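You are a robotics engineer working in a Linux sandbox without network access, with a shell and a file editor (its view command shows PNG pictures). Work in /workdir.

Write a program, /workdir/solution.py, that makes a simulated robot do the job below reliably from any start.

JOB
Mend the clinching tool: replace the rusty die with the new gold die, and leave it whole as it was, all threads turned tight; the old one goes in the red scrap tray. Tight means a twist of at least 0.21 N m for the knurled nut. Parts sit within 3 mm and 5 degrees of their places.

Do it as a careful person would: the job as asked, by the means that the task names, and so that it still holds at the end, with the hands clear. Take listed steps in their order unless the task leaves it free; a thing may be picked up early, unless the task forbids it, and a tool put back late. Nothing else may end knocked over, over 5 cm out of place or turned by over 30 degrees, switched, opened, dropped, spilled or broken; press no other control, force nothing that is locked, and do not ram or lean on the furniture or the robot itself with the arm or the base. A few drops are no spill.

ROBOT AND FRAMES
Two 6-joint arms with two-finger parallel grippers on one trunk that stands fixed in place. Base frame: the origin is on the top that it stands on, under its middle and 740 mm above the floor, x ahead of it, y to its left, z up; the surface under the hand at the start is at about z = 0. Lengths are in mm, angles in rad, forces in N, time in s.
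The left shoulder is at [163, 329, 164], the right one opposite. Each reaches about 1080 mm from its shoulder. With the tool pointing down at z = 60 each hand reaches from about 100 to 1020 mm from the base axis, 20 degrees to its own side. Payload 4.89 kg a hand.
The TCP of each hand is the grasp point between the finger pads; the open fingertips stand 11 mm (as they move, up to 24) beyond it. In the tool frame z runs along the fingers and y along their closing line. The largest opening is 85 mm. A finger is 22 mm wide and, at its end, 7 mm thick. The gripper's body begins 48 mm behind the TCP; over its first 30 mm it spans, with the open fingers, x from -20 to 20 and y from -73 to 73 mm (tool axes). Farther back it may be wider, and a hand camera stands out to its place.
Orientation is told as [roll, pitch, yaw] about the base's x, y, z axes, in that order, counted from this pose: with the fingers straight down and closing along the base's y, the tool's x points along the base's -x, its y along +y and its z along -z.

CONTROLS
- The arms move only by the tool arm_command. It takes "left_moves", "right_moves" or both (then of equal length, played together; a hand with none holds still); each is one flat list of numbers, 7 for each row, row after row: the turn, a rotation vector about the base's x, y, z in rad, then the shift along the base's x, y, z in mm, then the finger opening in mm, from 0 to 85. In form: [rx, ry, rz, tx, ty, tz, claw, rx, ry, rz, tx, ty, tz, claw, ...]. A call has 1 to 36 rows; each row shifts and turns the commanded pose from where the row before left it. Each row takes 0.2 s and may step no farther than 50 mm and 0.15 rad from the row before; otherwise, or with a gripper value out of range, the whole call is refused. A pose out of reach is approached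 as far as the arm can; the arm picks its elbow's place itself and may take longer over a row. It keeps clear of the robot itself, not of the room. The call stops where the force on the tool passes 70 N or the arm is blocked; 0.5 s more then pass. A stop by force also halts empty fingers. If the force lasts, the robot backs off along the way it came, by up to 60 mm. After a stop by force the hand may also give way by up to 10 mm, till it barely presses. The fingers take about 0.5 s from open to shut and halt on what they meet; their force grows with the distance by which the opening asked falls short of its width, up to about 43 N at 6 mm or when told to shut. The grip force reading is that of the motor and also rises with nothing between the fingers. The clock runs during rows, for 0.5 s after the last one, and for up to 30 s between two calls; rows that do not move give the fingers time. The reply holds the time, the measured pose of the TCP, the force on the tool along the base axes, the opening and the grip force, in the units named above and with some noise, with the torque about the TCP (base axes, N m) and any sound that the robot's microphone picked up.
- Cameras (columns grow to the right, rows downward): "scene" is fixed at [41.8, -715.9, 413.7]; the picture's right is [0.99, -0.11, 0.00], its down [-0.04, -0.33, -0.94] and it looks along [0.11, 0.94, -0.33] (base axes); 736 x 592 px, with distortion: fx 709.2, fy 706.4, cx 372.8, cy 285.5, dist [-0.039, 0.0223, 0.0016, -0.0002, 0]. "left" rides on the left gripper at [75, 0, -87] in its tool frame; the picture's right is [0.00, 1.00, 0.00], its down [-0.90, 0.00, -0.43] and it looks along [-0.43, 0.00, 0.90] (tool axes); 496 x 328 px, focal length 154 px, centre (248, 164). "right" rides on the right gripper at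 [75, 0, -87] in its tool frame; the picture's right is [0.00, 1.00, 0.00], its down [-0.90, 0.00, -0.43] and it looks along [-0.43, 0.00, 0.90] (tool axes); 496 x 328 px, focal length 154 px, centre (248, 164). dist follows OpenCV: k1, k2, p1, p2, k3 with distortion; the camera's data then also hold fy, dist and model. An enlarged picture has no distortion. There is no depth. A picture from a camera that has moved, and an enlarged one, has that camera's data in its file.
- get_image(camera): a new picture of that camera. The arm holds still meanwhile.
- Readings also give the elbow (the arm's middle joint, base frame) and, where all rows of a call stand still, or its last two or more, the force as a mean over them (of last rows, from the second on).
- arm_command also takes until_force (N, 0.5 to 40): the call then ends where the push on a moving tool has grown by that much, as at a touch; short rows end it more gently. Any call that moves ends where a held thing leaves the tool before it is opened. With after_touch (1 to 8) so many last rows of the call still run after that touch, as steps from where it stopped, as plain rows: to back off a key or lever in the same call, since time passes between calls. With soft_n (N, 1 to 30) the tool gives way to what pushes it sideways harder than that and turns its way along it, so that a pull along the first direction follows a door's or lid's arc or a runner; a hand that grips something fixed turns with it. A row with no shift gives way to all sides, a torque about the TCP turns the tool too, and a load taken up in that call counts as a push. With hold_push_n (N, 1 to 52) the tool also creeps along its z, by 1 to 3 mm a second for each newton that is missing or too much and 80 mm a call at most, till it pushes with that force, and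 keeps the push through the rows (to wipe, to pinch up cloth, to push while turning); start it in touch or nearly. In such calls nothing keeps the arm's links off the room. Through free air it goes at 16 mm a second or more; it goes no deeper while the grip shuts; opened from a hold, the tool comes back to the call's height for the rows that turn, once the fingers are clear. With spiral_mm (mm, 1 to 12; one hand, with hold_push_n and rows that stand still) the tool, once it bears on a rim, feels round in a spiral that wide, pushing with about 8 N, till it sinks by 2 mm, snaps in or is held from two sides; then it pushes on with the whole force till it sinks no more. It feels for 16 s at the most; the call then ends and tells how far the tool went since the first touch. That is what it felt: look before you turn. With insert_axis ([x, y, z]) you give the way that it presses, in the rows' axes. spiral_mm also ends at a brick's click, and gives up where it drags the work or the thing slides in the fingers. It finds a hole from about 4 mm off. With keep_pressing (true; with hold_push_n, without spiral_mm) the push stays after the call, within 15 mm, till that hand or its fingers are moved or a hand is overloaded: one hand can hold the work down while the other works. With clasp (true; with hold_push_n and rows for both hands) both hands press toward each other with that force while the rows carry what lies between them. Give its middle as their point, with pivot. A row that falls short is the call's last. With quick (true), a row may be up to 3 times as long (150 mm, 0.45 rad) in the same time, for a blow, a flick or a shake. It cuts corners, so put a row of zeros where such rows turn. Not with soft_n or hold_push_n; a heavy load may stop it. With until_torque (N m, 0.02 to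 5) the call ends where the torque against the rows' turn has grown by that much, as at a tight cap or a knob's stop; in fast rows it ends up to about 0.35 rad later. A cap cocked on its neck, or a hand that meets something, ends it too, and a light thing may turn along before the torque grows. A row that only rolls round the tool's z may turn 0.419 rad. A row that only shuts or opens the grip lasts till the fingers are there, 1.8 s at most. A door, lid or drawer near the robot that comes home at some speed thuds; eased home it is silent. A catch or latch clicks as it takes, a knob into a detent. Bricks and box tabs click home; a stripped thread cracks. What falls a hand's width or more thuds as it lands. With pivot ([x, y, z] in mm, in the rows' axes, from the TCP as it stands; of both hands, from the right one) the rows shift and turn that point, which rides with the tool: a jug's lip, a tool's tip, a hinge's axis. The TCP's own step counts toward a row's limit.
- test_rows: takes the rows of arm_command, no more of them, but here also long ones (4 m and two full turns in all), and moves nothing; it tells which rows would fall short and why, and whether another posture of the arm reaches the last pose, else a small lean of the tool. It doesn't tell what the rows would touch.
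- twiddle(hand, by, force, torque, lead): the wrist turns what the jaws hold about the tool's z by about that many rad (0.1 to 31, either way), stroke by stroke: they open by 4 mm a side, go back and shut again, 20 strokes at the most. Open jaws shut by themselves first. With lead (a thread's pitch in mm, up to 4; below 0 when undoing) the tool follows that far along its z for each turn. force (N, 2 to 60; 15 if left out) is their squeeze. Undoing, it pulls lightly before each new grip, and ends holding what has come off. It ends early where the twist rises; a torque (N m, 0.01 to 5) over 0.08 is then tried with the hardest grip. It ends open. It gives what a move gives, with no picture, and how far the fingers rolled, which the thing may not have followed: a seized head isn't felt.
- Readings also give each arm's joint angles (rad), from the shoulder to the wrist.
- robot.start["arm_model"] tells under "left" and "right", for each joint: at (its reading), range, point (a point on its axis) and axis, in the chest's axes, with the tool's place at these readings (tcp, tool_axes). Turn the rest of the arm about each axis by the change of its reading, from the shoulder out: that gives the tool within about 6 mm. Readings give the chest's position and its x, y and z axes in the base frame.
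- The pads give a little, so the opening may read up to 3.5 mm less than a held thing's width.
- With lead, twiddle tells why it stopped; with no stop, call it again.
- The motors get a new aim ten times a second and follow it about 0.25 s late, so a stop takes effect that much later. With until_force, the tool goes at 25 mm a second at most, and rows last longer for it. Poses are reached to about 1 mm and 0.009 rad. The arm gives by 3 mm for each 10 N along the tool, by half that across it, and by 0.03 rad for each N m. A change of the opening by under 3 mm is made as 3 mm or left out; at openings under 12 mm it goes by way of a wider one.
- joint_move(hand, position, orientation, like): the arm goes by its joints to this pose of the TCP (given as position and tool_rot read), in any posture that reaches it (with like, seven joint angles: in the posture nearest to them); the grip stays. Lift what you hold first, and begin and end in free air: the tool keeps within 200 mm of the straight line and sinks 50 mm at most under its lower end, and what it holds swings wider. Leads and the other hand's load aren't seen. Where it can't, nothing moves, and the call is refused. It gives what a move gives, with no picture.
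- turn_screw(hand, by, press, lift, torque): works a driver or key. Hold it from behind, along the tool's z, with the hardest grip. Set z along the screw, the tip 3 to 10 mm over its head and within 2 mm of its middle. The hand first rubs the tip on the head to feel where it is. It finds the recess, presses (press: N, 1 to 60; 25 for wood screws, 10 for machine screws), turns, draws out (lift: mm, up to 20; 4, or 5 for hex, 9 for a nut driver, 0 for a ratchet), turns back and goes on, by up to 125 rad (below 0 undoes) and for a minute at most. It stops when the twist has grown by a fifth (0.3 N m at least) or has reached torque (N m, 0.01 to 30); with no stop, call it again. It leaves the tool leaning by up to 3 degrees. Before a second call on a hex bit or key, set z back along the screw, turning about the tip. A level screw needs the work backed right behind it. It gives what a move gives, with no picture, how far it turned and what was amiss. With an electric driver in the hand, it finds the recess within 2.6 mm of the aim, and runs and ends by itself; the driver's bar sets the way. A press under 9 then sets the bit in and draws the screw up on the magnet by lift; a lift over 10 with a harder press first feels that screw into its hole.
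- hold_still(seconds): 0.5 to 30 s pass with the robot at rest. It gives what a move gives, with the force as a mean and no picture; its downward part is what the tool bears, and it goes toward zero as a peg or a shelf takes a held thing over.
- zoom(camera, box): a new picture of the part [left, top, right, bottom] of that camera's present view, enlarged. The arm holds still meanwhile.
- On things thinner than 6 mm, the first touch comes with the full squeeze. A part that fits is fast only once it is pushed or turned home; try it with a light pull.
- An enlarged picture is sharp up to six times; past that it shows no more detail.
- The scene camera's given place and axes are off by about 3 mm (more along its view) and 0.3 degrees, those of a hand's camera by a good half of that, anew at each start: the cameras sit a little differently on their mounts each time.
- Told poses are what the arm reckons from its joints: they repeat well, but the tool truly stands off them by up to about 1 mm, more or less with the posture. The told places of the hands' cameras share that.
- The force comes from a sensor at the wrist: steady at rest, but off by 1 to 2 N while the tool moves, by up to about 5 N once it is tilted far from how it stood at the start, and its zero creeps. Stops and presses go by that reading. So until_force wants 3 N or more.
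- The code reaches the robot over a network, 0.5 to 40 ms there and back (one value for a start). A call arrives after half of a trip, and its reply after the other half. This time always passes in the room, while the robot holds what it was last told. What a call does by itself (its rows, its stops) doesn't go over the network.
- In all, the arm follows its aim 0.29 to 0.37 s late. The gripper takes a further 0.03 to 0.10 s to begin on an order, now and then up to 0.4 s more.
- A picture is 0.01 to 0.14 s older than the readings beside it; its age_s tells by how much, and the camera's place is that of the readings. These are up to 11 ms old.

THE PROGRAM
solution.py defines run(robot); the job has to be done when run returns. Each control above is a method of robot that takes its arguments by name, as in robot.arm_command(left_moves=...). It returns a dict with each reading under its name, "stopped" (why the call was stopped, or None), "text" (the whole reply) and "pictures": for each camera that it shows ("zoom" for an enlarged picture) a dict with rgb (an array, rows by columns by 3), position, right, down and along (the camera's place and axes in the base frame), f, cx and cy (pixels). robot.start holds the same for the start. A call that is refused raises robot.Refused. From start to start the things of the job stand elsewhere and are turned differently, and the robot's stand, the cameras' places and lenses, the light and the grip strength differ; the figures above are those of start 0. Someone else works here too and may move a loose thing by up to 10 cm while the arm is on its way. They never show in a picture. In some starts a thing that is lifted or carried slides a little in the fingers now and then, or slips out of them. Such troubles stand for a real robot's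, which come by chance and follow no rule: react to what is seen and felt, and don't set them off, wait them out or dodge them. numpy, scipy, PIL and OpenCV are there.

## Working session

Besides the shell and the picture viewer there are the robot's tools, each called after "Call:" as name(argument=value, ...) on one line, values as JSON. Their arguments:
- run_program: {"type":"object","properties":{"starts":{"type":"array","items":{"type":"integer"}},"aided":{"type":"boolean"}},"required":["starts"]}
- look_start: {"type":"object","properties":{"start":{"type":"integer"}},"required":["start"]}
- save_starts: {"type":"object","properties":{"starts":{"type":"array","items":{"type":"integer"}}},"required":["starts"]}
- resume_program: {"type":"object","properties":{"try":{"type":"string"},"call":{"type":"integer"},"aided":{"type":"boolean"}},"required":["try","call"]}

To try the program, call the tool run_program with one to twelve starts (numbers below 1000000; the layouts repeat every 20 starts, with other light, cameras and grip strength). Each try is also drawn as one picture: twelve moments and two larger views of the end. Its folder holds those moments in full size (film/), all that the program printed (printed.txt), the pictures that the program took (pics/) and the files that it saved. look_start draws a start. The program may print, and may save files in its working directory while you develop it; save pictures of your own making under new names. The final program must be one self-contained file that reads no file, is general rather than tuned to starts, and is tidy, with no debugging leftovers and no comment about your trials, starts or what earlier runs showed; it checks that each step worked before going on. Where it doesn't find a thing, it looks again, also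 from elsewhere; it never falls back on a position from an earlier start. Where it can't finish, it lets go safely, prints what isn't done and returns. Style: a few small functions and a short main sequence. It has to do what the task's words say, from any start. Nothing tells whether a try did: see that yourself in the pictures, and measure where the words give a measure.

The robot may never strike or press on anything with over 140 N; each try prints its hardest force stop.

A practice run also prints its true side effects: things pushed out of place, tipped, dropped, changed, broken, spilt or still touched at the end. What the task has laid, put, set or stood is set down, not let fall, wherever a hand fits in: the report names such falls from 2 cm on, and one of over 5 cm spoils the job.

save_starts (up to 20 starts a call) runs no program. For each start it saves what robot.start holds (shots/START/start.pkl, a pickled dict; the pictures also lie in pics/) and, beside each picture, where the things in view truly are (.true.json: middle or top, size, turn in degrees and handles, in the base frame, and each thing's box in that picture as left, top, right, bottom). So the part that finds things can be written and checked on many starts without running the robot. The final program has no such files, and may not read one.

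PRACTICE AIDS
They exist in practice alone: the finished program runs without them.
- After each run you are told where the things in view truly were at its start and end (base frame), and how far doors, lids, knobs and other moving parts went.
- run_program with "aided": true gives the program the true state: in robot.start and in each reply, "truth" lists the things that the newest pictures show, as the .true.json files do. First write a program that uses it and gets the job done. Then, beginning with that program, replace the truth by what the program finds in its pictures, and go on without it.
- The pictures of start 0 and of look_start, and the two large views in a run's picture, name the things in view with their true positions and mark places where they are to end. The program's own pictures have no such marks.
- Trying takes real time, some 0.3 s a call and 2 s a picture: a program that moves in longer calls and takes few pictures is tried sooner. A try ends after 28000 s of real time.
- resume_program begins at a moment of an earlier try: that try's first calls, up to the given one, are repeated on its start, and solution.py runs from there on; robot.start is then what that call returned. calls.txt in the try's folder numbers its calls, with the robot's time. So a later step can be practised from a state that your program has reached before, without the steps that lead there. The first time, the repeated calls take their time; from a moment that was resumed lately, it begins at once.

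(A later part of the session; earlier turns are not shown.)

```bash
cd /workdir && sed -n 420,800p dev/main.py
```

```text
    roll, pitch, yaw = np.arctan2(*hand[2, 1:3]), np.arctan2(-hand[2, 0], norm(hand[2, 1:3])), heading(hand)
    return np.r_[hand[:3, 3], roll, pitch, yaw + TURN * np.round((near - yaw) / TURN)]


def swing_aside(hand):
    """Takes the left arm out of the way of the right one."""
    x, y, _ = hand.at[:3] - hand.base
    start = np.arctan2(y, x)
    arc = [np.r_[hand.base[:2] + 440 * np.array([np.cos(a), np.sin(a)]), 400, 0, 0, a - start]
           for a in np.linspace(start, np.radians(150), 7)]
    hand.move(at_height(hand.aim, 400), *arc)
    if hand.at[0] > 0:
        raise Failed("the left arm could not move aside")


# ---------------------------------------------------------------- the work

class Bench:
    """The things on the bench, and what the right hand does with them."""

    def __init__(self, robot):
        die = [Tube(10, 0, 8), Tube(14, 8, 26, 4.5, 1), Tube(4.7, 8, 23.3)]
        nut = [Tube(8, 0, 5.8, 4.4), Tube(13.8, 5.8, 17, 4.4, 0.9)]
        punch = [Tube(3, 0, 6), Tube(6, 6, 43.5), Tube(14, 43.5, 55.5, 0, 1)]
        posts = [solid for x in (-60, 60)
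                 for solid in (Box(68, 68, 12, 22, 0.85 * x), Box(30, 34, 22, 44, x), Tube(4, 44, 72, x=x))]
        walls = [Box(140, 4, 0, 35, y=y) for y in (-53, 53)] + [Box(4, 110, 0, 35, x) for x in (-68, 68)]
        mast = [Tube(52, 0, 50), Tube(40, 50, 88), Box(190, 54, 88, 114, -20)]
        self.base = Thing("tool", "grey", (220, 100), [Box(220, 100, 0, 12), Tube(34, 12, 22, 10.5), *posts])
        self.leaflet = Thing("leaflet", "grey", (40, 420), [Box(80, 426, 0, 297, 38)])
        self.wall = Thing("pegboard", "grey", (100, 1600), [Box(100, 1600, 0, 900, 50)])
        self.mast = Thing("robot's mast", "grey", (190, 104), mast)
        self.mast.pose = frame()
        self.block = Thing("parts block", "wood", (200, 70), [Box(200, 70, 0, 26)])
        self.tray = Thing("scrap tray", "red", (140, 110), [Box(140, 110, 0, 4), *walls])
        self.punch = Thing("punch", "grey", (28, 28), punch, 43.5, (0, 1.36, np.pi))
        self.sleeve = Thing("sleeve", "red", (30, 30), [Tube(15, 0, 30, 9.6)], 8, (0, np.pi / 2))
        self.nuts = [Thing(f"{which} nut", "black grey", (28, 28), nut, 2.5) for which in ("first", "second")]
        self.bridge = Thing("bridge", "blue", (150, 36), [Box(150, 36, 0, 12), Tube(9, 12, 17, 7.1, 0.7)], 2)
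        self.old_die = Thing("rusty die", "rust", (28, 28), die, 10.5)
        self.new_die = Thing("gold die", "gold", (28, 28), die, 10.5)
        self.homes = {part: Place(frame(x=x, z=z), self.base) for part, x, z in (
            (self.old_die, 0, 14), (self.bridge, 0, 44), (self.nuts[0], -60, 56), (self.nuts[1], 60, 56),
            (self.sleeve, 0, 56), (self.punch, 0, 42.5))}
        self.thread_starts = {nut: Place(self.homes[nut].local @ frame(z=8), self.base) for nut in self.nuts}
        self.seat = self.homes[self.old_die]
        self.hole = Place(frame(x=-75, z=5), self.block)
        self.scrap = Place(frame(z=4), self.tray)
        self.things = [self.base, self.leaflet, self.block, self.tray, self.new_die, self.wall, self.mast, *self.homes]
        self.hand = Hand(robot, "right")
        self.held = self.grip = self.planned_grip = self.balked = self.table_tone = None
        self.liked_yaw = np.pi / 2
        self.table = np.zeros(GRID.shape[:2], bool)

    def others(self, part=None):
        return [thing for thing in self.things if thing not in (part, self.held) and thing.pose is not None]

    def settle(self, carrier, pose):
        """Notes the pose of a thing, and with it those of the parts on it."""
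        carrier.pose = pose
        for part in self.things:
            if part.place and part.place.carrier is carrier:
                part.pose = part.place.pose

    # moving

    def room(self, points, skip=None):
        return np.min([thing.gap(points) for thing in self.others(skip)] + [1e3 + points[..., 2]], 0)

    def gaps(self, balls, skip=None):
        return np.minimum(balls[..., 2], self.room(balls[..., :3], skip)) - balls[..., 3]

    def lowest(self, goals):
        """For each goal, the least height at which the hand and its load stay clear of all things."""
        goals = [at_height(goal, CEILING) for goal in goals]
        balls = np.array([self.hand.balls(goal, self.held.size[1] if self.held else self.hand.claw) for goal in goals])
        if self.held:
            load = np.vstack([self.held.points[::4], self.held.points[::4] * [1, 0, 1]])
            load = np.array([apply(frame(*goal) @ self.grip, load) for goal in goals])
            balls = np.hstack([balls, np.pad(load, ((0, 0), (0, 0), (0, 1)))])
        heights = np.full(len(goals), CEILING)
        for _ in range(40):
            room = np.maximum(self.gaps(balls).min(1) - CLEAR, 0)
            heights -= room
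            balls[..., 2] -= room[:, None]
        return heights

    def course(self, *corners):
        """Goals along straight lines through the corners, each as low as is clear."""
        legs = [np.linspace(a, b, int(max(norm((b - a)[:2]) / 18, norm((b - a)[3:], 1) / 0.13)) + 2)[1:]
                for a, b in zip(corners, corners[1:])]
        path = np.vstack([corners[0], *legs])
        path[:, 2] = self.lowest(path)
        return path

    def routes(self, start, goal, floor):
        """Courses to a goal, best first. A load goes rather round the tool than over it."""
        side = np.r_[85 * self.base.pose[:3, 1], 0, 0, 0] if self.held else 0
        bends = [end + way for end in (start, goal) if self.held and self.base.gap(np.r_[end[:2], 5]) < 0
                 for way in (side, -side)]
        yield from sorted([self.course(start, goal)] + [self.course(start, bend, goal) for bend in bends],
                          key=lambda path: norm(np.maximum(path[:, 2], floor) - TIP))
        yield self.course(start, np.r_[HUB, start[3:]], np.r_[HUB, goal[3:]], goal)

    def travel(self, goal, claw=None, floor=0):
        """Goes to a goal, or as low over it as is clear."""
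        self.hand.claw = self.hand.claw if claw is None else claw
        start = self.hand.aim
        for path in self.routes(start, goal, floor):
            heights = np.maximum(path[:, 2], floor)
            end = at_height(goal, max(goal[2], heights[-1]))
            if not self.held:
                heights = np.maximum(heights + 30, np.linspace(start[2], goal[2], len(path)))
            heights[[0, -1]] = np.maximum(heights[[0, -1]], [start[2], end[2]])
            count, clear = np.arange(len(path)), path[1:, 2].max() < CEILING
            path[:, 2] = (heights - 20 * np.maximum(np.abs(count - count[:, None]) - 1, 0)).max(1)
            if clear and not self.hand.shortfalls(*path[::len(path) // 15 + 1], end):
                break
            note("  ! route refused", clear, start, goal)  #D
        note("travel", len(path), path[::4, :3].round().astype(int).tolist()) if self.held else 0  #D
        arrived = clear and self.hand.move(*path, end, end, step=30)
        self.check_grip()
        if clear and not arrived and "reach" not in self.hand.stop:
            raise GiveUp("the hand met something on its way")
        if not arrived:
            raise Failed("there is no clear way")

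    def rise(self, **options):
        return self.hand.move(at_height(self.hand.aim, max(self.hand.aim[2], *self.lowest([self.hand.aim]))),
                              step=10, **options)

    def cramp(self, goal, opening, part):
        """How ill a goal suits the hand, for lack of room around a part; infinite where it does not fit."""
        balls = self.hand.balls(goal, opening)
        gaps, wanted = self.gaps(balls, part), np.minimum(balls[:, 3] + 3, 20)
        if (gaps < 1 - wanted / 2).any() or tilt(frame(*goal)) > 0.95:
            return np.inf
        towards_mast = max(0, min(goal[0], MAST) - balls[-3, 0])
        awkward = 10 * abs(goal[5] - self.liked_yaw) + 200 * abs(goal[3]) + 2 * towards_mast
        return (np.maximum(wanted - gaps, 0) ** 2).sum() + awkward

    def choose(self, goals, cramps, spare=8):
        """The number of the roomiest goal in reach, or None."""
        return next((k for k in np.argsort(cramps) if cramps[k] < np.inf and self.hand.reaches(goals[k], spare)), None)

    def stance(self, part, pose, grip):
        """The best turn of a part about its own axis for the hand to hold it at a pose, or None."""
        spins = [frame(yaw=yaw) for yaw in np.arange(0, TURN, np.pi / 12 if part.round else np.pi)]
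        goals = [goal_for(pose @ spin, grip) for spin in spins]
        spare = 0 if self.held and grip is self.planned_grip else 8
        k = self.choose(goals, [self.cramp(goal, part.size[1] + 12, part) for goal in goals], spare)
        return None if k is None else spins[k]

    # looking

    def colours(self, pic):
        """The name of the colour of each pixel."""
        tone = tones(pic)
        if self.table_tone is None:
            self.table_tone = np.median(tone[:len(tone) // 2], (0, 1))
        tone -= self.table_tone
        nearest = norm(tone[:, :, None, :2] - np.array(list(TONES.values())), axis=-1).argmin(-1)
        dark = tone[..., 2] < -1
        patches = cv2.connectedComponents(dark.astype(np.uint8))[1]
        fingers = dark & np.isin(patches, patches[-1])
        return np.select([fingers, dark], ["finger", "black"], np.array(list(TONES))[nearest])

    def overlook(self, view):
        self.travel(np.r_[view, 0, 0, 0], None if self.held else 85)
        pic = self.hand.picture()
        self.table |= sample(self.colours(pic) == "table", project(pic, GRID)) > 0.5
        return pic

    def views(self, thing):
        """Wide pictures for finding a thing again: from over its last place, then from farther up."""
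        x, y = thing.pose[:2, 3]
        for view in [(min(x + 40, 420), y, 240), *VIEWS]:
            if self.hand.reaches(np.r_[view, 0, 0, 0]):
                yield self.overlook(view)

    def spot(self, thing, pics):
        """Finds one of the large things in wide pictures. Tells whether it did."""
        sheet, found = thing is self.leaflet, []
        yaws = np.arange(-0.48, 0.5, 0.03) if sheet else np.arange(0, np.pi, 0.05)
        for pic in pics:
            names = self.colours(pic)
            own = np.isin(names, ["grey", "black", "blue", "red"] if thing is self.base else thing.colours)
            pixels = project(pic, GRID + (0 if sheet else 18) * Z)
            votes = sample(np.where(own, 1, np.where(names == "finger", 0, -1)), pixels)
            found.append((pic, *match_box(votes, *thing.size, yaws, sheet)))
        pic, pose, rating = max(found, key=lambda match: match[2])
        log("spot", thing, pose, rating)  #D
        if rating < 0.5:
            return False
        if sheet:
            pose, _ = fit(pics, [Box(0.2, 420, 0, 297)], pose @ frame(x=-20, pitch=0.47), [12 * X, 35 * Y], [0.06 * Z])
        elif thing is not self.base:
            pose, _ = best_of([fit([pic], thing.shape, pose @ frame(yaw=yaw), [20 * X, 20 * Y], [0.07 * Z])
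                               for yaw in (0, np.pi / 2)])
        log("spot fit", thing, pose, _, pic) if thing is not self.base else 0  #D
        if thing is self.block and apply(inv(pose), self.base.pose[:3, 3])[0] > 0:
            pose = pose @ frame(yaw=np.pi)      # its hole is at the end towards the tool
        self.settle(thing, pose)
        return True

    def spot_anew(self, thing):
        """Looks for a large thing that is not where it was, and ends the step that needed it."""
        found = any(self.spot(thing, [pic]) for pic in self.views(thing))
        raise Failed(f"the {thing.name} was " + ("elsewhere" if found else "not found"))

    def unexplained(self, part, pic):
        """The colours of the pixels, with all that shows another known thing than this part counted as table."""
        names = self.colours(pic)
        left = names.copy()
        for thing in self.others(part):
            shown = silhouette(pic, thing, thing.pose, 2) & (names != "finger")
            if thing is self.leaflet:       # a part may lean on its hem
                shown &= (names == "grey") | silhouette(pic, thing, thing.pose, -int(pic["f"] / 30))
            left[shown] = "table"
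            if thing in (self.base, self.block, self.tray, self.bridge):
                odd = np.isin(names, list(set(part.colours) - set(thing.colours)))
                odd &= silhouette(pic, thing, thing.pose, -2)
                left[odd] = names[odd]
        return left

    def blobs(self, part, pics):
        """Places amid the table where something of a part's size lies that is no known thing, likeliest first."""
        found, size = [], np.prod(part.size)
        for pic in pics:
            names, pixels = self.unexplained(part, pic), project(pic, GRID + 12 * Z)
            own, bare = (sample(np.isin(names, colours), pixels) for colours in (part.colours, "table"))
            covered = np.pad(bare < 0.5, 1, constant_values=True).astype(np.uint8)
            patches = cv2.connectedComponents(covered)[1][1:-1, 1:-1]
            areas = np.bincount(patches.ravel()) * CELL ** 2
            found += [(GRID[patches == k].mean(0), own[patches == k].mean() - abs(np.log(areas[k] / size)))
                      for k in range(2, len(areas)) if 200 < areas[k] < 5 * size]
        note("blobs", part.name, [(*p[:2].astype(int).tolist(), round(float(r), 1)) for p, r in found])  #D
        return [place for place, _ in sorted(found, key=lambda pair: -pair[1])]

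    def survey(self):
        """Finds the things from above."""
        pics = [self.overlook(VIEWS[0])]
        for view in VIEWS[1:]:
            pics.append(self.overlook(view))
            if all(thing.pose is not None or self.spot(thing, pics) for thing in self.things[:4]):
                self.note_tool(self.base.pose)
                self.wall.pose = frame(x=GRID[self.table.sum(1) > 20, 0, 0].max() - 10)
                for place in self.blobs(self.new_die, pics):
                    self.new_die.pose = frame(*place)
                    self.new_die.place = Place(self.new_die.pose)
                    return
        raise Failed("the " + next(thing.name for thing in self.things if thing.pose is None) + " was not found")

    def note_tool(self, pose):
        for part, home in self.homes.items():
            part.place = home
        self.settle(self.base, pose)

    def measure_tool(self):
        """Measures the tool from two opposite sides, which also shows how far off the camera sits."""
        whole = [Box(150, 36, 44, 56), Tube(15, 56, 86), Tube(14, 86, 98, 0, 1)]
        whole += [Tube(13.8, 61.8, 73, 4.4, 0.9, x) for x in (-60, 60)]
        seen = []
        for yaw in (0, np.pi):
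            self.travel(np.r_[self.base.pose[:2, 3], 145, 0, 0, yaw])
            pic = self.hand.picture(apply(self.base.pose, 60 * Z), 66)
            pose, rating = fit([pic], whole, self.base.pose, [14 * X, 14 * Y], [0.1 * Z])
            pose, rating = fit([pic], whole, pose, [5 * X, 3 * Y, 8 * Z], [0.03 * Z])
            log("tool", self.base, pose, rating, pic, whole)  #D
            if rating < GOOD_FIT:
                self.spot_anew(self.base)
            seen.append((pose, self.hand.pose))
        middle = np.mean([pose[:3, 3] for pose, _ in seen], 0) * [1, 1, 0]
        self.hand.camera_error = np.mean([(middle - pose[:3, 3]) @ hand[:3, :3] for pose, hand in seen], 0)
        self.note_tool(frame(*middle, yaw=np.angle(sum(np.exp(1j * heading(pose)) for pose, _ in seen))))
        note("camera", self.hand.camera_error)  #D

    def measure(self, part, pose, reach, rise=0):
        """Measures a part below the hand, within so far of a pose across and in height."""
        pic = self.hand.picture(apply(pose, part.middle), part.radius + reach)
        turns = [] if part.round and abs(pose[2, 2]) > 0.99 else [0.012 * reach * Z]
        shifts = [reach * X, reach * Y] + [rise * Z] * (rise > 0)
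        found, rating = fit([pic], part.shape, pose, shifts, turns, part.middle)
        log("measure", part, found, rating, pic, ref=pose)  #D
        if rating < GOOD_FIT:
            part.place = None
            raise Failed(f"the {part.name} is not where it should be")
        part.pose = found

    def measure_grip(self):
        """Looks how the part lies in the fingers now."""
        part, pose, (x, y, z) = self.held, self.hand.pose @ self.grip, self.hand.pose[:3, :3].T
        pic = self.hand.picture(apply(pose, part.middle), part.radius + 8)
        pose, rating = fit([pic], part.shape, pose, [0.8 * x, 0.8 * y])
        log("kept", part, pose, rating, pic, ref=self.hand.pose @ self.grip, hand=self.hand.pose)  #D
        pads = apply(inv(self.grip), (6 - TIP) * Z)
        for _ in range(3):
            slid, better = fit([pic], part.shape, pose, [7 * x, y, 7 * z], [0.3 * y], pads)
            if better < rating + 0.04:
                break
            pose, rating = slid, better
            log("slid", part, pose, rating, ref=self.hand.pose @ self.grip, hand=self.hand.pose)  #D
        self.grip = inv(self.hand.pose) @ pose

    def confirm(self, carrier):
        """Measures the block by its hole, or the tray, below the hand; finds it anew where it has moved."""
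        shape = [Tube(7.25, 25.9, 26, x=-75)] if carrier is self.block else carrier.shape
        pic = self.hand.picture(*((apply(carrier.pose, [-75, 0, 26]), 28) if carrier is self.block else ()))
        pose, rating = fit([pic], shape, carrier.pose, [12 * X, 12 * Y])
        log("confirm", carrier, pose, rating, pic, shape, ref=carrier.pose)  #D
        if rating < (0.5 if carrier is self.block else 0.2):
            self.spot_anew(carrier)
        self.settle(carrier, pose)

    def suspects(self, part):
        """Places at which to look closely for a lost part, likeliest first."""
        last = apply(part.pose, part.middle) * [1, 1, 0]
        for pic in self.views(part):
            for carrier in (self.block, self.tray):
                if carrier.gap(last) < 20:
                    self.spot(carrier, [pic])
            yield from self.blobs(part, [pic])[:4]
            yield last
        spots = [apply(self.base.pose, [x, y, 0]) for x in (0, -80, 80) for y in (-35, 35)]
        spots += [apply(self.tray.pose, x * X) for x in (-35, 35)] + [apply(self.block.pose, x * X) for x in (-70, 0)]
        yield from sorted(spots, key=lambda spot: norm(spot - last))

    def find(self, part):
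        """Finds a part that is not where it was, however it lies."""
        for _ in range(2):
            if any(self.examine(part, spot) for spot in spread(self.suspects(part), 25)):
                return
        raise GiveUp(f"the {part.name} was not found")

    def neighbours(self, part):
        """The loose parts that were last seen close to where a part is now."""
        return [other for other in self.others(part) if other.place and other.place.carrier is None
                and other.gap(apply(part.pose, part.points)).min() < 25]

    def look_round(self, spot, radius):
        """Close pictures of a spot, from two sides where the arm gets there."""
        pics, self.hand.claw = [], 85
        for aside in ((0, 0), (70, 0), (50, 80), (50, -80), (-30, 90), (-30, -90), (-90, 0)):
            for yaw in np.pi / 2 + np.array([0, -3, 1.5, -1.5, 0.8, -2.3, 2.3, -0.8]):
                goal = np.r_[apply(frame(*spot, yaw=yaw), [*aside, 110]), 0, 0, yaw]
                eye = apply(frame(*goal), self.hand.camera["position"])
                if len(pics) < 2 and all(norm((eye - pic["position"])[:2]) > 90 for pic in pics):
                    goal[2] = max(goal[2], *self.lowest([goal]))
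                    if goal[2] < 190 and self.hand.reaches(goal):
                        self.travel(goal)
                        pics.append(self.hand.picture(spot + 20 * Z, radius))
        return pics

    def examine(self, part, spot):
        """Looks for a part near a spot, at level rest or else askew. Tells whether it is there."""
        pics = self.look_round(spot, part.radius + 50)
        names = [self.unexplained(part, pic) for pic in pics]
        masks = [np.isin(left, part.colours + ["black", "grey", "wood"]) for left in names]
        own = [np.isin(left, part.colours) | (self.colours(pic) == part.colours[0]) for pic, left in zip(pics, names)]
        near = [thing for thing in self.others(part) if thing.gap(spot) < 200]
        places = [place for place in self.sockets(part) if norm((place.pose[:3, 3] - spot)[:2]) < 60]
        askew = np.arange(0.4, 3, 0.4) if part.round else np.add.outer([0, np.pi], [0.15, 0.3, 0.45]).ravel()
        pose, rating = None, 0.45
        dump(self, part, spot, pics)  #D
        for tilts, heights, rise in ((part.rests, [0], 2), (askew, [7, 20], 7)) if pics else ():
            starts = [place.pose @ frame(z=z) for place in places for z in heights]
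            for start in [*starts, *likely_poses(pics, masks, part, spot, near, tilts)]:
                turns = 0.3 * start[:3, :2 if part.round else 3].T
                found, edges = fit(pics, part.shape, start, [4 * X, 4 * Y, rise * Z], turns, part.middle)
                if np.mean([share(mask, silhouette(pic, part, found)) for pic, mask in zip(pics, own)]) > 0.3:
                    bonus = np.mean([standing_out(pic, mask, part, found) for pic, mask in zip(pics, masks)])
                    pose, rating = best_of([(pose, rating), (found, edges + 0.25 * bonus - self.doubt(part, found))])
            if pose is not None and rating > 0.52 and part.skew(pose) < 0.06:
                break
        note("examined", part.name, spot) if pose is None else log("examine", part, pose, rating, pics[-1])  #D
        if pose is not None:
            self.note_pose(part, pose, places)
        return pose is not None

    def doubt(self, part, pose):
        """What speaks against a pose: that it sinks into the table, or is askew with nothing to lean on."""
```

```bash
cd /workdir && sed -n 800,1120p dev/main.py
```

```text
        """What speaks against a pose: that it sinks into the table, or is askew with nothing to lean on."""
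        points = apply(pose, part.points)
        unpropped = part.skew(pose) > 0.1 and self.room(points, part).min() > 5
        return 0.02 * max(0, -1 - points[:, 2].min()) + 0.1 * unpropped

    def sockets(self, part):
        """The places into which a part fits."""
        places = [self.thread_starts.get(part), self.homes.get(part, self.seat), part is self.punch and self.hole]
        return [place for place in places if place]

    def note_pose(self, part, pose, places):
        """Takes a measured pose as one of the places, as level rest on the table, or as it is."""
        for place in places:
            if (np.abs(pose - place.pose)[:3, 3] < [4, 4, 2.5]).all() and tilt(pose) < 0.1:
                part.pose, part.place = place.pose, place
                return
        if part.round:
            pose = frame(*pose[:3, 3], pitch=tilt(pose), yaw=np.arctan2(pose[1, 2], pose[0, 2]))
        for pitch in part.rests:
            rest = part.resting(*apply(pose, part.middle)[:2], pitch, heading(pose @ frame(pitch=-tilt(pose))))
            if abs(tilt(pose) - pitch) < 0.1 and abs(apply(rest, part.middle) - apply(pose, part.middle))[2] < 2.5:
                pose = rest
        in_tray = (np.abs(apply(inv(self.tray.pose) @ pose, part.middle)) < [66, 51, 30]).all()
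        part.pose = pose
        part.place = self.scrap if in_tray and part is self.old_die else Place(pose)

    # handling

    def free_place(self, part, grip, place, pitch=0.0):
        """The nearest rest to the tool on the bare table from which a part can go on, more upright, to its place."""
        room = cv2.distanceTransform(self.table.astype(np.uint8), cv2.DIST_L2, 3) * CELL + 15
        room = np.minimum(room, self.room(GRID + 5 * Z, part))
        span = np.ones((1, int((part.size[0] - part.size[1]) / CELL) + 1))
        spots = GRID[(cv2.erode(room, span) > 62) & (norm(GRID, axis=-1) > 210)]
        spots = spots[np.argsort(norm(spots - self.base.pose[:3, 3], axis=1) - spots[:, 0].clip(max=MAST))]
        onward = [way for way in grips(part) if tilt(way) < max(tilt(grip) - 0.3, 0.1)][::-1]
        for x, y, _ in islice(spread(spots[::20], 35), 40):
            for yaw in (np.pi / 2, -np.pi / 2, 0, np.pi) if 0 < pitch < 2 else (np.pi / 2,):
                pose = part.resting(x, y, pitch, yaw)
                ways = (way for way in onward if self.stance(part, pose, way) is not None)
                if self.stance(part, pose, grip) is not None:
                    if any(pitch == 0 or self.next_place(part, way, place) for way in ways):
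                        return Place(pose)
        return None

    def shun(self, place):
        """Keeps a spot of the table from being chosen again."""
        self.table &= norm(GRID - place.pose[:3, 3], axis=-1) > 30

    def next_place(self, part, grip, place):
        """Where a part held so can go: to its place or, held too askew for that, to a rest on the way."""
        if tilt(grip) > 1:
            return self.free_place(part, grip, place, part.rests[1] if tilt(grip) < 2.7 else np.pi)
        if place is None or tilt(grip) > 0.6 and place is not self.scrap:
            if part is not self.punch:
                return self.free_place(part, grip, place)
            place = self.hole
        return place if self.stance(part, place.pose, grip) is not None else None

    def drag_clear(self, part):
        """Draws a hemmed-in loose part into the open: the bridge by its boss, others from behind."""
        loose, part.place = part.place.carrier is None, None
        opening, backs = (30, [3]) if part is self.bridge else (0, [3, 14, 25])
        top = np.r_[apply(part.pose, part.waist * Z)[:2], apply(part.pose, part.points)[:, 2].max()]
        ways = np.array([frame(yaw=yaw)[:3, 0] for yaw in np.arange(0, TURN, 0.4)])
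        ahead = top * (X + Y) + 40 * ways + 5 * Z
        way = ways[np.argmax(np.minimum(self.room(ahead, part), 60) - 0.2 * norm(ahead - HUB, axis=1))]
        shift = np.r_[40 * way - 1.5 * Z, 0, 0, 0]
        goals = [goal_for(frame(*top - back * way - (5 + back / 4) * Z, pitch=lean, yaw=yaw), frame(z=-TIP))
                 for back in backs for lean in (0, -0.4, 0.4) for yaw in np.arange(0, TURN, np.pi / 6)]
        k = self.choose(goals, [sum(self.cramp(end, opening, part) for end in (goal, goal + shift))
                                + 300 * abs(goal[4]) + 50 * goal[2] for goal in goals])
        note("drag", part.name, loose, way, k is not None and (k // 36, goals[k]))  #D
        if loose and k is not None:
            self.travel(goals[k], opening)
            self.hand.move(goals[k], step=3, until_force=4)
            self.hand.move(claw=0)
            self.hand.move(self.hand.aim + shift, step=2, until_force=25)
            self.hand.move(claw=opening)
            self.rise()

    def pick(self, part, place):
        """Grips a part so that the hand can take it on towards a place, and lifts it clear."""
        for grip in grips(part):
            spin = self.stance(part, part.pose, grip)
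            if spin is not None and self.next_place(part, grip, place):
                break
        else:
            self.drag_clear(part)
            raise Failed(f"the {part.name} or its place is out of reach")
        self.travel(goal_for(part.pose @ spin, grip), part.size[1] + 14)
        note("pick", part.name, "lean", tilt(grip), "at", self.hand.aim)  #D
        self.measure(part, part.pose, 2 if part.place.carrier is self.base else 10)
        goal = goal_for(part.pose @ spin, grip, self.hand.aim[5])
        self.hand.move(at_height(goal, self.hand.aim[2]))
        self.hand.move(goal, step=5, until_force=8)
        if self.hand.at[2] > goal[2] + 6:
            self.rise()
            self.drag_clear(part)
            raise Failed(f"the fingers did not get round the {part.name}")
        self.hand.move(claw=0)
        state("gripped", self.hand, goal)  #D
        self.held, self.grip, self.planned_grip, self.balked, part.place = part, grip.copy(), grip, False, None
        self.grip[[0, 2], 3] += apply(inv(self.hand.pose), goal[:3])[[0, 2]]
        if abs(self.hand.width - part.size[1]) > 3:
            self.release()
            raise Failed(f"the fingers did not get the {part.name}")
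        for _ in range(2):
            lifted = self.rise(until_force=25)
            state("lifted", self.hand)  #D
            self.check_grip()
            if lifted:
                return
        self.release()
        if part in self.nuts and norm((part.pose - self.homes[part].pose)[:2, 3]) < 3:
            part.place = self.homes[part]
        raise Failed(f"the {part.name} is stuck")

    def check_grip(self):
        part = self.held
        if part and (abs(self.hand.width - part.size[1]) > 4 or "left the tool" in self.hand.stop):
            if self.hand.width > 5:
                self.hand.move(at_height(self.hand.aim, TIP), step=5, until_force=4)
            self.release()
            raise Failed(f"the {part.name} slipped")

    def release(self):
        part, self.held = self.held, None
        part.pose = self.hand.pose @ self.grip
        self.hand.move(claw=part.size[1] + 12)
        self.rise()

    def lower(self, goal, feel):
        """Lowers the held part till it bears, feeling for the way in if asked. Tells how high it has stayed."""
        self.hand.move(at_height(goal, self.hand.aim[2] - CLEAR / 2))
        self.check_grip()
        self.hand.move(raised(goal, -5), step=4, until_force=5)
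        state("lowered", self.hand, goal)  #D
        self.check_grip()
        if feel and self.hand.at[2] > goal[2] + 1.5:
            self.hand.move(hold_push_n=10, spiral_mm=3, insert_axis=[0, 0, -1])
            self.hand.aim = self.hand.at
            state("felt", self.hand, goal)  #D
            self.check_grip()
        return self.hand.at[2] - goal[2]

    def put(self, place):
        """Sets the held part down in a place, lets go and sees that it stands there."""
        part, spin = self.held, place and self.stance(self.held, place.pose, self.planned_grip)
        if spin is None:
            raise Failed(f"there is no place in reach for the {part.name}")
        loose, socket = place.carrier in (self.block, self.tray), place.carrier in (self.block, self.base)
        goal = goal_for(place.pose @ spin, self.planned_grip)
        self.travel(goal, floor=(goal[2] - place.pose[2, 3] + place.carrier.top + CLEAR) if loose else 0)
        if loose:
            self.confirm(place.carrier)
        self.measure_grip()
        height = self.lower(goal_for(place.pose @ spin, self.grip, self.hand.aim[5]), socket)
        if height > (2.5 if socket else 9) and (place.carrier is self.base or not self.balked):
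            self.balked = True
            self.shun(place)
            self.rise(until_force=25)
            self.check_grip()
            if place.carrier is self.base:      # lay it aside, for a new grip
                self.put(self.next_place(part, self.planned_grip, None))
            raise Failed(f"the {part.name} did not go into its place")
        self.release()
        self.measure(part, place.pose, 2 if place.carrier is self.base else 8)
        if tilt(place.pose) < 0.1:
            part.place = place
        else:                                   # it may roll, so it is looked for anew
            self.shun(place)

    def bring(self, part, place=None):
        """Takes a part to a place, or to a free one on the table, and tries anew where a step fails."""
        trouble = f"the {part.name} could not be turned up"
        for aside in (0, 0, 1.5, -1.5) * 4:
            self.liked_yaw = np.pi / 2 + aside
            try:
                if not self.held and part.place is None:
                    self.find(part)
                    for other in self.neighbours(part):     # they may have been knocked aside
                        self.find(other)
                if place and part.place is place:
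                    return
                if part in self.nuts and part.place is self.homes[part]:
                    self.unscrew(part)
                if not self.held:
                    self.pick(part, place)
                self.put(self.next_place(part, self.planned_grip, place))
                if place is None and part.place:
                    return
            except Failed as failure:
                trouble = str(failure)
                print(f"Trying again: {trouble}.")
                note("TROUBLE", trouble)  #D
        raise GiveUp(trouble)

    # threads

    def over_nut(self, nut):
        """Brings the open fingers round a nut on its stud."""
        goal = raised(goal_for(self.homes[nut].pose, grip_on(nut, 0)), 3)
        goal[5] = np.pi / 2
        self.travel(goal, 42)
        if not self.hand.move(goal, step=5, until_force=8):
            self.rise()
            raise Failed(f"the fingers did not get round the {nut.name}")
        return goal

    def stroke(self, goal, by, **options):
        """Grips a nut anew and turns it by so much, following its thread. Tells whether it got through."""
        start = np.r_[goal[:5], self.hand.middle_yaw - by / 2]
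        self.hand.move(claw=38)
        self.hand.move(start, turn=0.41)
        if norm(self.hand.at[:3] - start[:3]) > 0.8 or abs(self.hand.at[5] - start[5]) > 0.1:
            self.hand.move(start, turn=0.41)
        self.hand.move(claw=0)
        if abs(self.hand.width - 28) > 3:
            self.leave_nut()
            raise Failed("the nut is not between the fingers")
        return self.hand.move(start + [0, 0, PITCH * by / TURN - 0.5 * (by < 0), 0, 0, by], turn=0.41, **options)

    def leave_nut(self):
        self.hand.move(claw=42)
        self.hand.move(raised(self.hand.aim, 32), step=10)

    def unscrew(self, nut):
        """Undoes a nut till it follows a light pull, and leaves it on its stud."""
        goal = self.over_nut(nut)
        for _ in range(12):
            self.stroke(goal, 5.6)
            state("undone", self.hand)  #D
            turned = self.hand.aim
            if self.hand.move(raised(turned, 5), step=1, until_force=7):
                self.hand.move(turned, step=2, until_force=5)
                self.leave_nut()
                nut.place = self.thread_starts[nut]
                nut.pose = nut.place.pose
                return
        self.leave_nut()
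        raise Failed(f"the {nut.name} does not come off")

    def tighten(self, nut):
        """Runs a nut down its stud, turns it on in small steps till it is tight, and sees that it is seated."""
        goal = self.over_nut(nut)
        for _ in range(12):
            if self.stroke(goal, -5.6, until_torque=0.12):
                state("done up", self.hand)  #D
                continue
            state("seated", self.hand)  #D
            self.stroke(goal, -0.05)
            twists = []
            while len(twists) < 25 and sum(twists[-2:]) < 2 * TIGHT:
                self.hand.move(self.hand.aim - [0, 0, 0, 0, 0, 0.04])
                twists.append(self.hand.twist)
            note("twists", twists)  #D
            if sum(twists[-2:]) >= 2 * TIGHT:
                self.leave_nut()
                self.measure(nut, self.homes[nut].pose, 0.5, 9)
                nut.place = self.homes[nut]
                if nut.pose[2, 3] > nut.place.pose[2, 3] + 2:
                    raise Failed(f"the {nut.name} binds before it is seated")
                print(f"The {nut.name} is tight at {np.mean(twists[-2:]):.2f} N m.")
                return
        self.leave_nut()
        raise Failed(f"the {nut.name} does not get tight")

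    def fasten(self, nut):
        self.bring(nut, self.thread_starts[nut])
        self.tighten(nut)

    def withdraw(self):
        """Sets down what the hand still holds and takes the hand clear."""
        if self.held:
            self.hand.move(at_height(self.hand.aim, TIP), step=5, until_force=4)
            self.release()
        self.hand.move(claw=max(self.hand.claw, 42))
        self.hand.move(at_height(self.hand.aim, max(self.hand.aim[2], 260)))


def insist(step, *arguments):
    """Takes a step, and up to twice more if it fails."""
    for _ in range(2):
        try:
            return step(*arguments)
        except Failed as failure:
            print(f"Trying again: {failure}.")
    return step(*arguments)


def run(robot):
    bench = Bench(robot)
    first, second = bench.nuts
    steps = [("move the left arm aside", swing_aside, Hand(robot, "left")),
             ("find the things", bench.survey),
             ("measure the tool", bench.measure_tool),
             ("take out the punch", bench.bring, bench.punch, bench.hole),
             ("take off the sleeve", bench.bring, bench.sleeve),
             ("take off the first nut", bench.bring, first),
             ("take off the second nut", bench.bring, second),
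             ("take off the bridge", bench.bring, bench.bridge),
             ("scrap the rusty die", bench.bring, bench.old_die, bench.scrap),
             ("seat the gold die", bench.bring, bench.new_die, bench.seat),
             ("put on the bridge", bench.bring, bench.bridge, bench.homes[bench.bridge]),
             ("tighten the first nut", bench.fasten, first),
             ("tighten the second nut", bench.fasten, second),
             ("put on the sleeve", bench.bring, bench.sleeve, bench.homes[bench.sleeve]),
             ("put in the punch", bench.bring, bench.punch, bench.homes[bench.punch])]
    try:
        while steps:
            note("=====", steps[0][0])  #D
            insist(*steps[0][1:])
            steps.pop(0)
        print("The tool is mended.")
    except Exception as trouble:        # whatever it is, the hand has to let go safely
        note(_tb.format_exc())  #D
        print(f"Stopped: {trouble}. Not done: " + ", ".join(step[0] for step in steps))
    bench.withdraw()
```

```bash
cd /workdir && for s in 211 105 102; do echo "=== $s"; cat runs/035_start$s/printed.txt | cut -c1-200 | head -30; done; ls runs/035_start211; grep -n "TROUBLE\|pick\|drag\|examine\|gripped\|lifted\|lowered" runs/035_start211/log.txt | cut -c1-220 | head -80
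```

```text
=== 211
Trying again: the fingers did not get round the punch.
Trying again: the punch slipped.
Trying again: the punch slipped.
ok
=== 105
Trying again: the fingers did not get round the punch.
Trying again: the fingers did not get round the punch.
ok
=== 102
Trying again: the fingers did not get round the punch.
Trying again: the fingers did not get round the punch.
ok
calls.txt
e0039.pkl
e0067.pkl
e0094.pkl
e0141.pkl
film
film.png
log.txt
o0007.jpg
o0007.pkl
o0010.jpg
o0010.pkl
o0013.jpg
o0013.pkl
o0018.jpg
o0018.pkl
o0039.jpg
o0039.pkl
o0044.jpg
o0044.pkl
o0067.jpg
o0067.pkl
o0072.jpg
o0072.pkl
o0094.jpg
o0094.pkl
o0099.jpg
o0099.pkl
o0108.jpg
o0108.pkl
o0109.jpg
o0109.pkl
o0114.jpg
o0114.pkl
o0119.jpg
o0119.pkl
o0141.jpg
o0141.pkl
o0146.jpg
o0146.pkl
o0155.jpg
o0155.pkl
o0156.jpg
o0156.pkl
o0161.jpg
o0161.pkl
o0166.jpg
o0166.pkl
o0175.jpg
o0175.pkl
o0180.jpg
o0180.pkl
pics
printed.txt
solution.py
12:[39s #17] pick punch lean 0.0 at [230.28 100.09 134.    -0.     0.     1.57]
14:[44s #21] gripped at [229.9 100.4 109.6] yaw 1.57 off [-0.2  0.7  0.1] w 28.1 F [ 0.1 -0.5  0.2] T 0.0 
15:[47s #22] lifted at [229.6  99.7 165.4] yaw 1.57  w 28.1 F [ 0.2 -0.2 -1.6] T -0.01 
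18:[70s #39] examine punch [231.  301.2   4.3] yaw -85.7 tilt 78 r 0.61  ([231.0, 274.0], -9.0, -97.0, 78)
19:[78s #43] pick punch lean 0.7 at [232.17 248.47  55.65  -0.     0.66  -1.55]
21:[82s #48] drag punch True [-0.42  0.91  0.  ] (np.int64(2), array([242.63, 230.67,  41.96,   0.  ,  -0.  ,   1.57]))
22:[100s #55] TROUBLE the fingers did not get round the punch
24:[114s #67] examine punch [230.2 332.7   4.7] yaw -85.6 tilt 78 r 0.58  ([229.0, 306.0], -11.0, -128.0, 78)
25:[123s #71] pick punch lean 0.7 at [229.   279.73  55.65  -0.     0.66  -1.59]
27:[127s #75] gripped at [229.5 280.1  28.3] yaw -1.57 off [ 0.2 -0.3  0. ] w 27.6 F [ 1.6  0.4 -0.6] T 0.16 
28:[128s #76] lifted at [229.4 280.2  45.9] yaw -1.57  w 27.6 F [ 1.6  1.1 -2.6] T 0.13 
31:[132s #82] TROUBLE the punch slipped
33:[147s #94] examine punch [229.3 383.5   5.2] yaw -94.4 tilt 78 r 0.58  ([231.0, 356.0], -14.0, -155.0, 78)
34:[154s #98] pick punch lean 0.7 at [234.01 330.66  55.86  -0.     0.66  -1.48]
36:[158s #102] gripped at [234.4 331.3  28.6] yaw -1.48 off [0.5 0.  0.3] w 27.6 F [ 2.4  1.4 -0.7] T 0.19 
37:[159s #103] lifted at [234.  331.3  40.8] yaw -1.48  w 27.6 F [ 1.9  1.2 -2.3] T 0.16 
41:[170s #111] lowered at [298.8 399.   61.5] yaw 0.53 off [-0.2  0.2  0.2] w 27.6 F [0.9 1.  0.5] T -0.01 STOP
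43:[177s #118] pick punch lean 0.0 at [310.59 405.69 102.56   0.    -0.     0.  ]
45:[181s #122] gripped at [309.6 405.2  72. ] yaw 0.00 off [-0.5  0.2  0. ] w 28.1 F [0.3 0.5 0.9] T 0.01 
46:[183s #123] lifted at [309.5 405.1 105. ] yaw 0.00  w 28.1 F [ 0.   0.3 -1.6] T 0.0 
49:[189s #129] TROUBLE the punch slipped
51:[202s #141] examine punch [262.6 333.8   4.5] yaw -102.9 tilt 78 r 0.57  ([258.0, 307.0], -13.0, -4.0, 78)
52:[211s #145] pick punch lean 0.7 at [254.83 281.55  55.65   0.     0.66  -1.72]
54:[215s #149] gripped at [254.5 281.9  28.1] yaw -1.71 off [-0.4  0.1 -0.2] w 27.6 F [1.7 1.1 0.2] T 0.15 
55:[216s #150] lifted at [254.3 281.6  45.9] yaw -1.71  w 27.6 F [ 1.5  1.  -2. ] T 0.11 
59:[227s #158] lowered at [299.6 399.3  61.1] yaw 0.53 off [0.  0.5 0.1] w 27.6 F [1.1 1.2 0.7] T 0.0 STOP
61:[235s #165] pick punch lean 0.0 at [310.9  405.93 103.72   0.    -0.     1.57]
63:[239s #169] gripped at [310.5 405.7  71.6] yaw 1.57 off [ 0.   0.3 -0.4] w 28.1 F [0.4 0.3 0.4] T 0.0 
64:[241s #170] lifted at [310.3 405.4 104.4] yaw 1.57  w 28.1 F [ 0.1  0.4 -1.9] T 0.0 
67:[253s #177] lowered at [229.7 100.  109. ] yaw 1.58 off [-0.2 -0.3 -0.1] w 28.1 F [0.7 0.4 0. ] T 0.0 STOP
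```

```bash
cd /workdir && cat dev/x_topple.py; cat dev/t23.py; cat dev/debug.py
```

```text
def _run(robot):
    b = Bench(robot)
    swing_aside(Hand(robot, "left")); b.survey(); b.measure_tool()
    b.pick(b.punch, b.hole)
    p = b.base.pose[:3, 3] + [0, 178, 0]
    if norm(p - b.new_die.pose[:3, 3]) < 80: p = b.base.pose[:3, 3] + [0, -178, 0]
    g = goal_for(frame(*p, yaw=np.pi / 2) @ frame(z=4, pitch=-0.25), b.planned_grip)
    b.travel(g); b.hand.move(g, step=5, until_force=4); b.release()
    b.bring(b.punch, b.hole if _TO_HOLE else b.homes[b.punch])
    print('ok')
    b.withdraw()
_TO_HOLE = False
# for each run: the close picture of the tool just after the die went in, and the last close picture
import json,sys,glob,cv2,numpy as np
T={0:(180,200),1:(280,50),2:(280,50),3:(280,100),4:(280,0),5:(280,150),6:(280,150),7:(230,150),8:(280,100),9:(230,100),10:(180,100),11:(230,100),12:(180,150),13:(180,0),14:(280,0),15:(230,100),16:(180,150),17:(280,100),18:(280,0),19:(180,0)}
A,B=[],[]
for d in sorted(glob.glob(f'runs/{sys.argv[1]}_start*')):
    s=int(d.split('start')[1]); c=np.r_[T[s%20],35]; best=last=None
    for f in sorted(glob.glob(d+'/pics/*zoom.json'),key=lambda f:int(f.split('/')[-1].split('_')[0])):
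        j=json.load(open(f)); im=cv2.imread(f[:-4]+'png'); r=c-j['position']; z=r@j['along']
        u,v=j['cx']+j['f']*(r@j['right'])/z, j['cy']+j['f']*(r@j['down'])/z; h,w=im.shape[:2]
        last=im
        if abs(u-w/2)<.08*w and abs(v-h/2)<.12*h and j['f']>400:
            b,g,rr=im[int(v)-40:int(v)+40,int(u)-40:int(u)+40].reshape(-1,3).mean(0)
            if g>1.35*b and g>.6*rr: best=im
    for L,im in ((A,best),(B,last)):
        im=cv2.resize(im if im is not None else last*0,(270,180)); cv2.putText(im,str(s),(4,18),0,.6,(0,255,255),2); L.append(im)
rows=[]
for i in range(0,len(A),5): rows+=[np.hstack(A[i:i+5]),np.hstack(B[i:i+5])]
cv2.imwrite('pics/m.png',np.vstack(rows))


# ================= development wrapper =================
import pickle as _pk, traceback as _tb
from PIL import Image as _Im
np.set_printoptions(precision=2, suppress=True, linewidth=200)
class _Spy:
    def __init__(s, robot):
        s._r = robot; s.start = robot.start; s.Refused = robot.Refused; s.last = robot.start; s.t = 0; s.n = 0; s.truth = []; s.stop = None; s.seen = {}
    def __getattr__(s, k):
        f = getattr(s._r, k)
        def g(**kw):
            r = f(**kw); s.n += 1
            if k != 'test_rows':
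                s.last = r; s.t = r.get('t', s.t)
            if k == 'arm_command':
                s.stop = r['stopped']
                ex = [l for l in r['text'].split('\n') if l and not l.startswith(('stops so far', 'hardest press', 'left_', 'right_', 'chest', 't:', 'left joints', 'right joints', 'truth', 'head pan')) and 'as much as was asked' not in l]
                if ex: note('  !', [e[:170] for e in ex])
            if r.get('truth'): s.truth = r['truth']
            return r
        return g
SPY = None
_LOG = open('log.txt', 'w')
def note(*a):
    print(f'[{SPY.t:.0f}s #{SPY.n}]', *[round(x, 2) if isinstance(x, float) else str(x).replace('np.float64','') for x in a], file=_LOG, flush=True)
_NAMES = {'tool': 'guide bridge', 'bridge': 'guide bridge', 'sleeve': 'red spring sleeve', 'first nut': 'knurled nut', 'second nut': 'knurled nut', 'scrap tray': 'red scrap tray'}
def log(tag, thing, pose, rating, pic=None, shape=None, ref=None, hand=None):
    c = [t for t in SPY.truth if t['name'] == _NAMES.get(thing.name, thing.name) and 'centre' in t]
    c = sorted(c, key=lambda t: norm(np.array(t['centre'][:2]) - pose[:2, 3]))[:1]
    tr = [(t['centre'][:2], t['foot_top_z'][0], t['yaw'], t['tilt']) for t in c]
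    d = ''
    if ref is not None:
        R = np.eye(3) if hand is None else hand[:3, :3]
        d = f'd {(pose[:3, 3] - ref[:3, 3]) @ R} rot {Rotation.from_matrix(pose[:3, :3] @ ref[:3, :3].T).as_rotvec() @ R}'
    note(tag, thing.name, pose[:3, 3].round(1), f'yaw {np.degrees(heading(pose)):.1f}', f'tilt {np.degrees(tilt(pose)):.0f}' if tilt(pose) > .02 else '', f'r {rating:.2f}', d, *tr)
    if pic is not None:
        im = np.ascontiguousarray(pic['rgb']).copy()
        pts, _ = outline(shape or thing.shape, apply(inv(pose), pic['position']))
        for u, v in project(pic, apply(pose, pts)): cv2.circle(im, (int((u - .5) * 16), int((v - .5) * 16)), 14, (0, 255, 0), -1, cv2.LINE_AA, 4)
        cv2.putText(im, f'{SPY.n} {tag} {thing.name} {rating:.2f}', (4, 18), 0, .6, (255, 255, 0), 2)
        _Im.fromarray(im).save(f'o{SPY.n:04d}.jpg', quality=85)
        _pk.dump(dict(pic={k: v for k, v in pic.items() if isinstance(k, str)}, pose=pose, ref=ref, hand=hand, name=thing.name, tag=tag, truth=tr), open(f'o{SPY.n:04d}.pkl', 'wb'))
def state(tag, hand, goal=None):
    note(tag, 'at', hand.at[:3].round(1), f'yaw {hand.at[5]:.2f}', '' if goal is None else f'off {(hand.at - goal)[:3].round(1)}', 'w', hand.width, 'F', hand.force, 'T', hand.twist, 'STOP' if SPY.stop else '')
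_run = run
def run(robot):
    global SPY
    SPY = _Spy(robot)
    try:
        _run(SPY)
    except Exception:
        note(_tb.format_exc()); print(_tb.format_exc()[-400:])
    note('END')
def dump(bench, part, spot, pics):
    _pk.dump(dict(name=part.name, spot=spot, pics=[{k: v for k, v in p.items() if isinstance(k, str)} for p in pics], poses={t.name: t.pose for t in bench.things}, truth=SPY.truth, tone=bench.table_tone), open(f'e{SPY.n:04d}.pkl', 'wb'))
```

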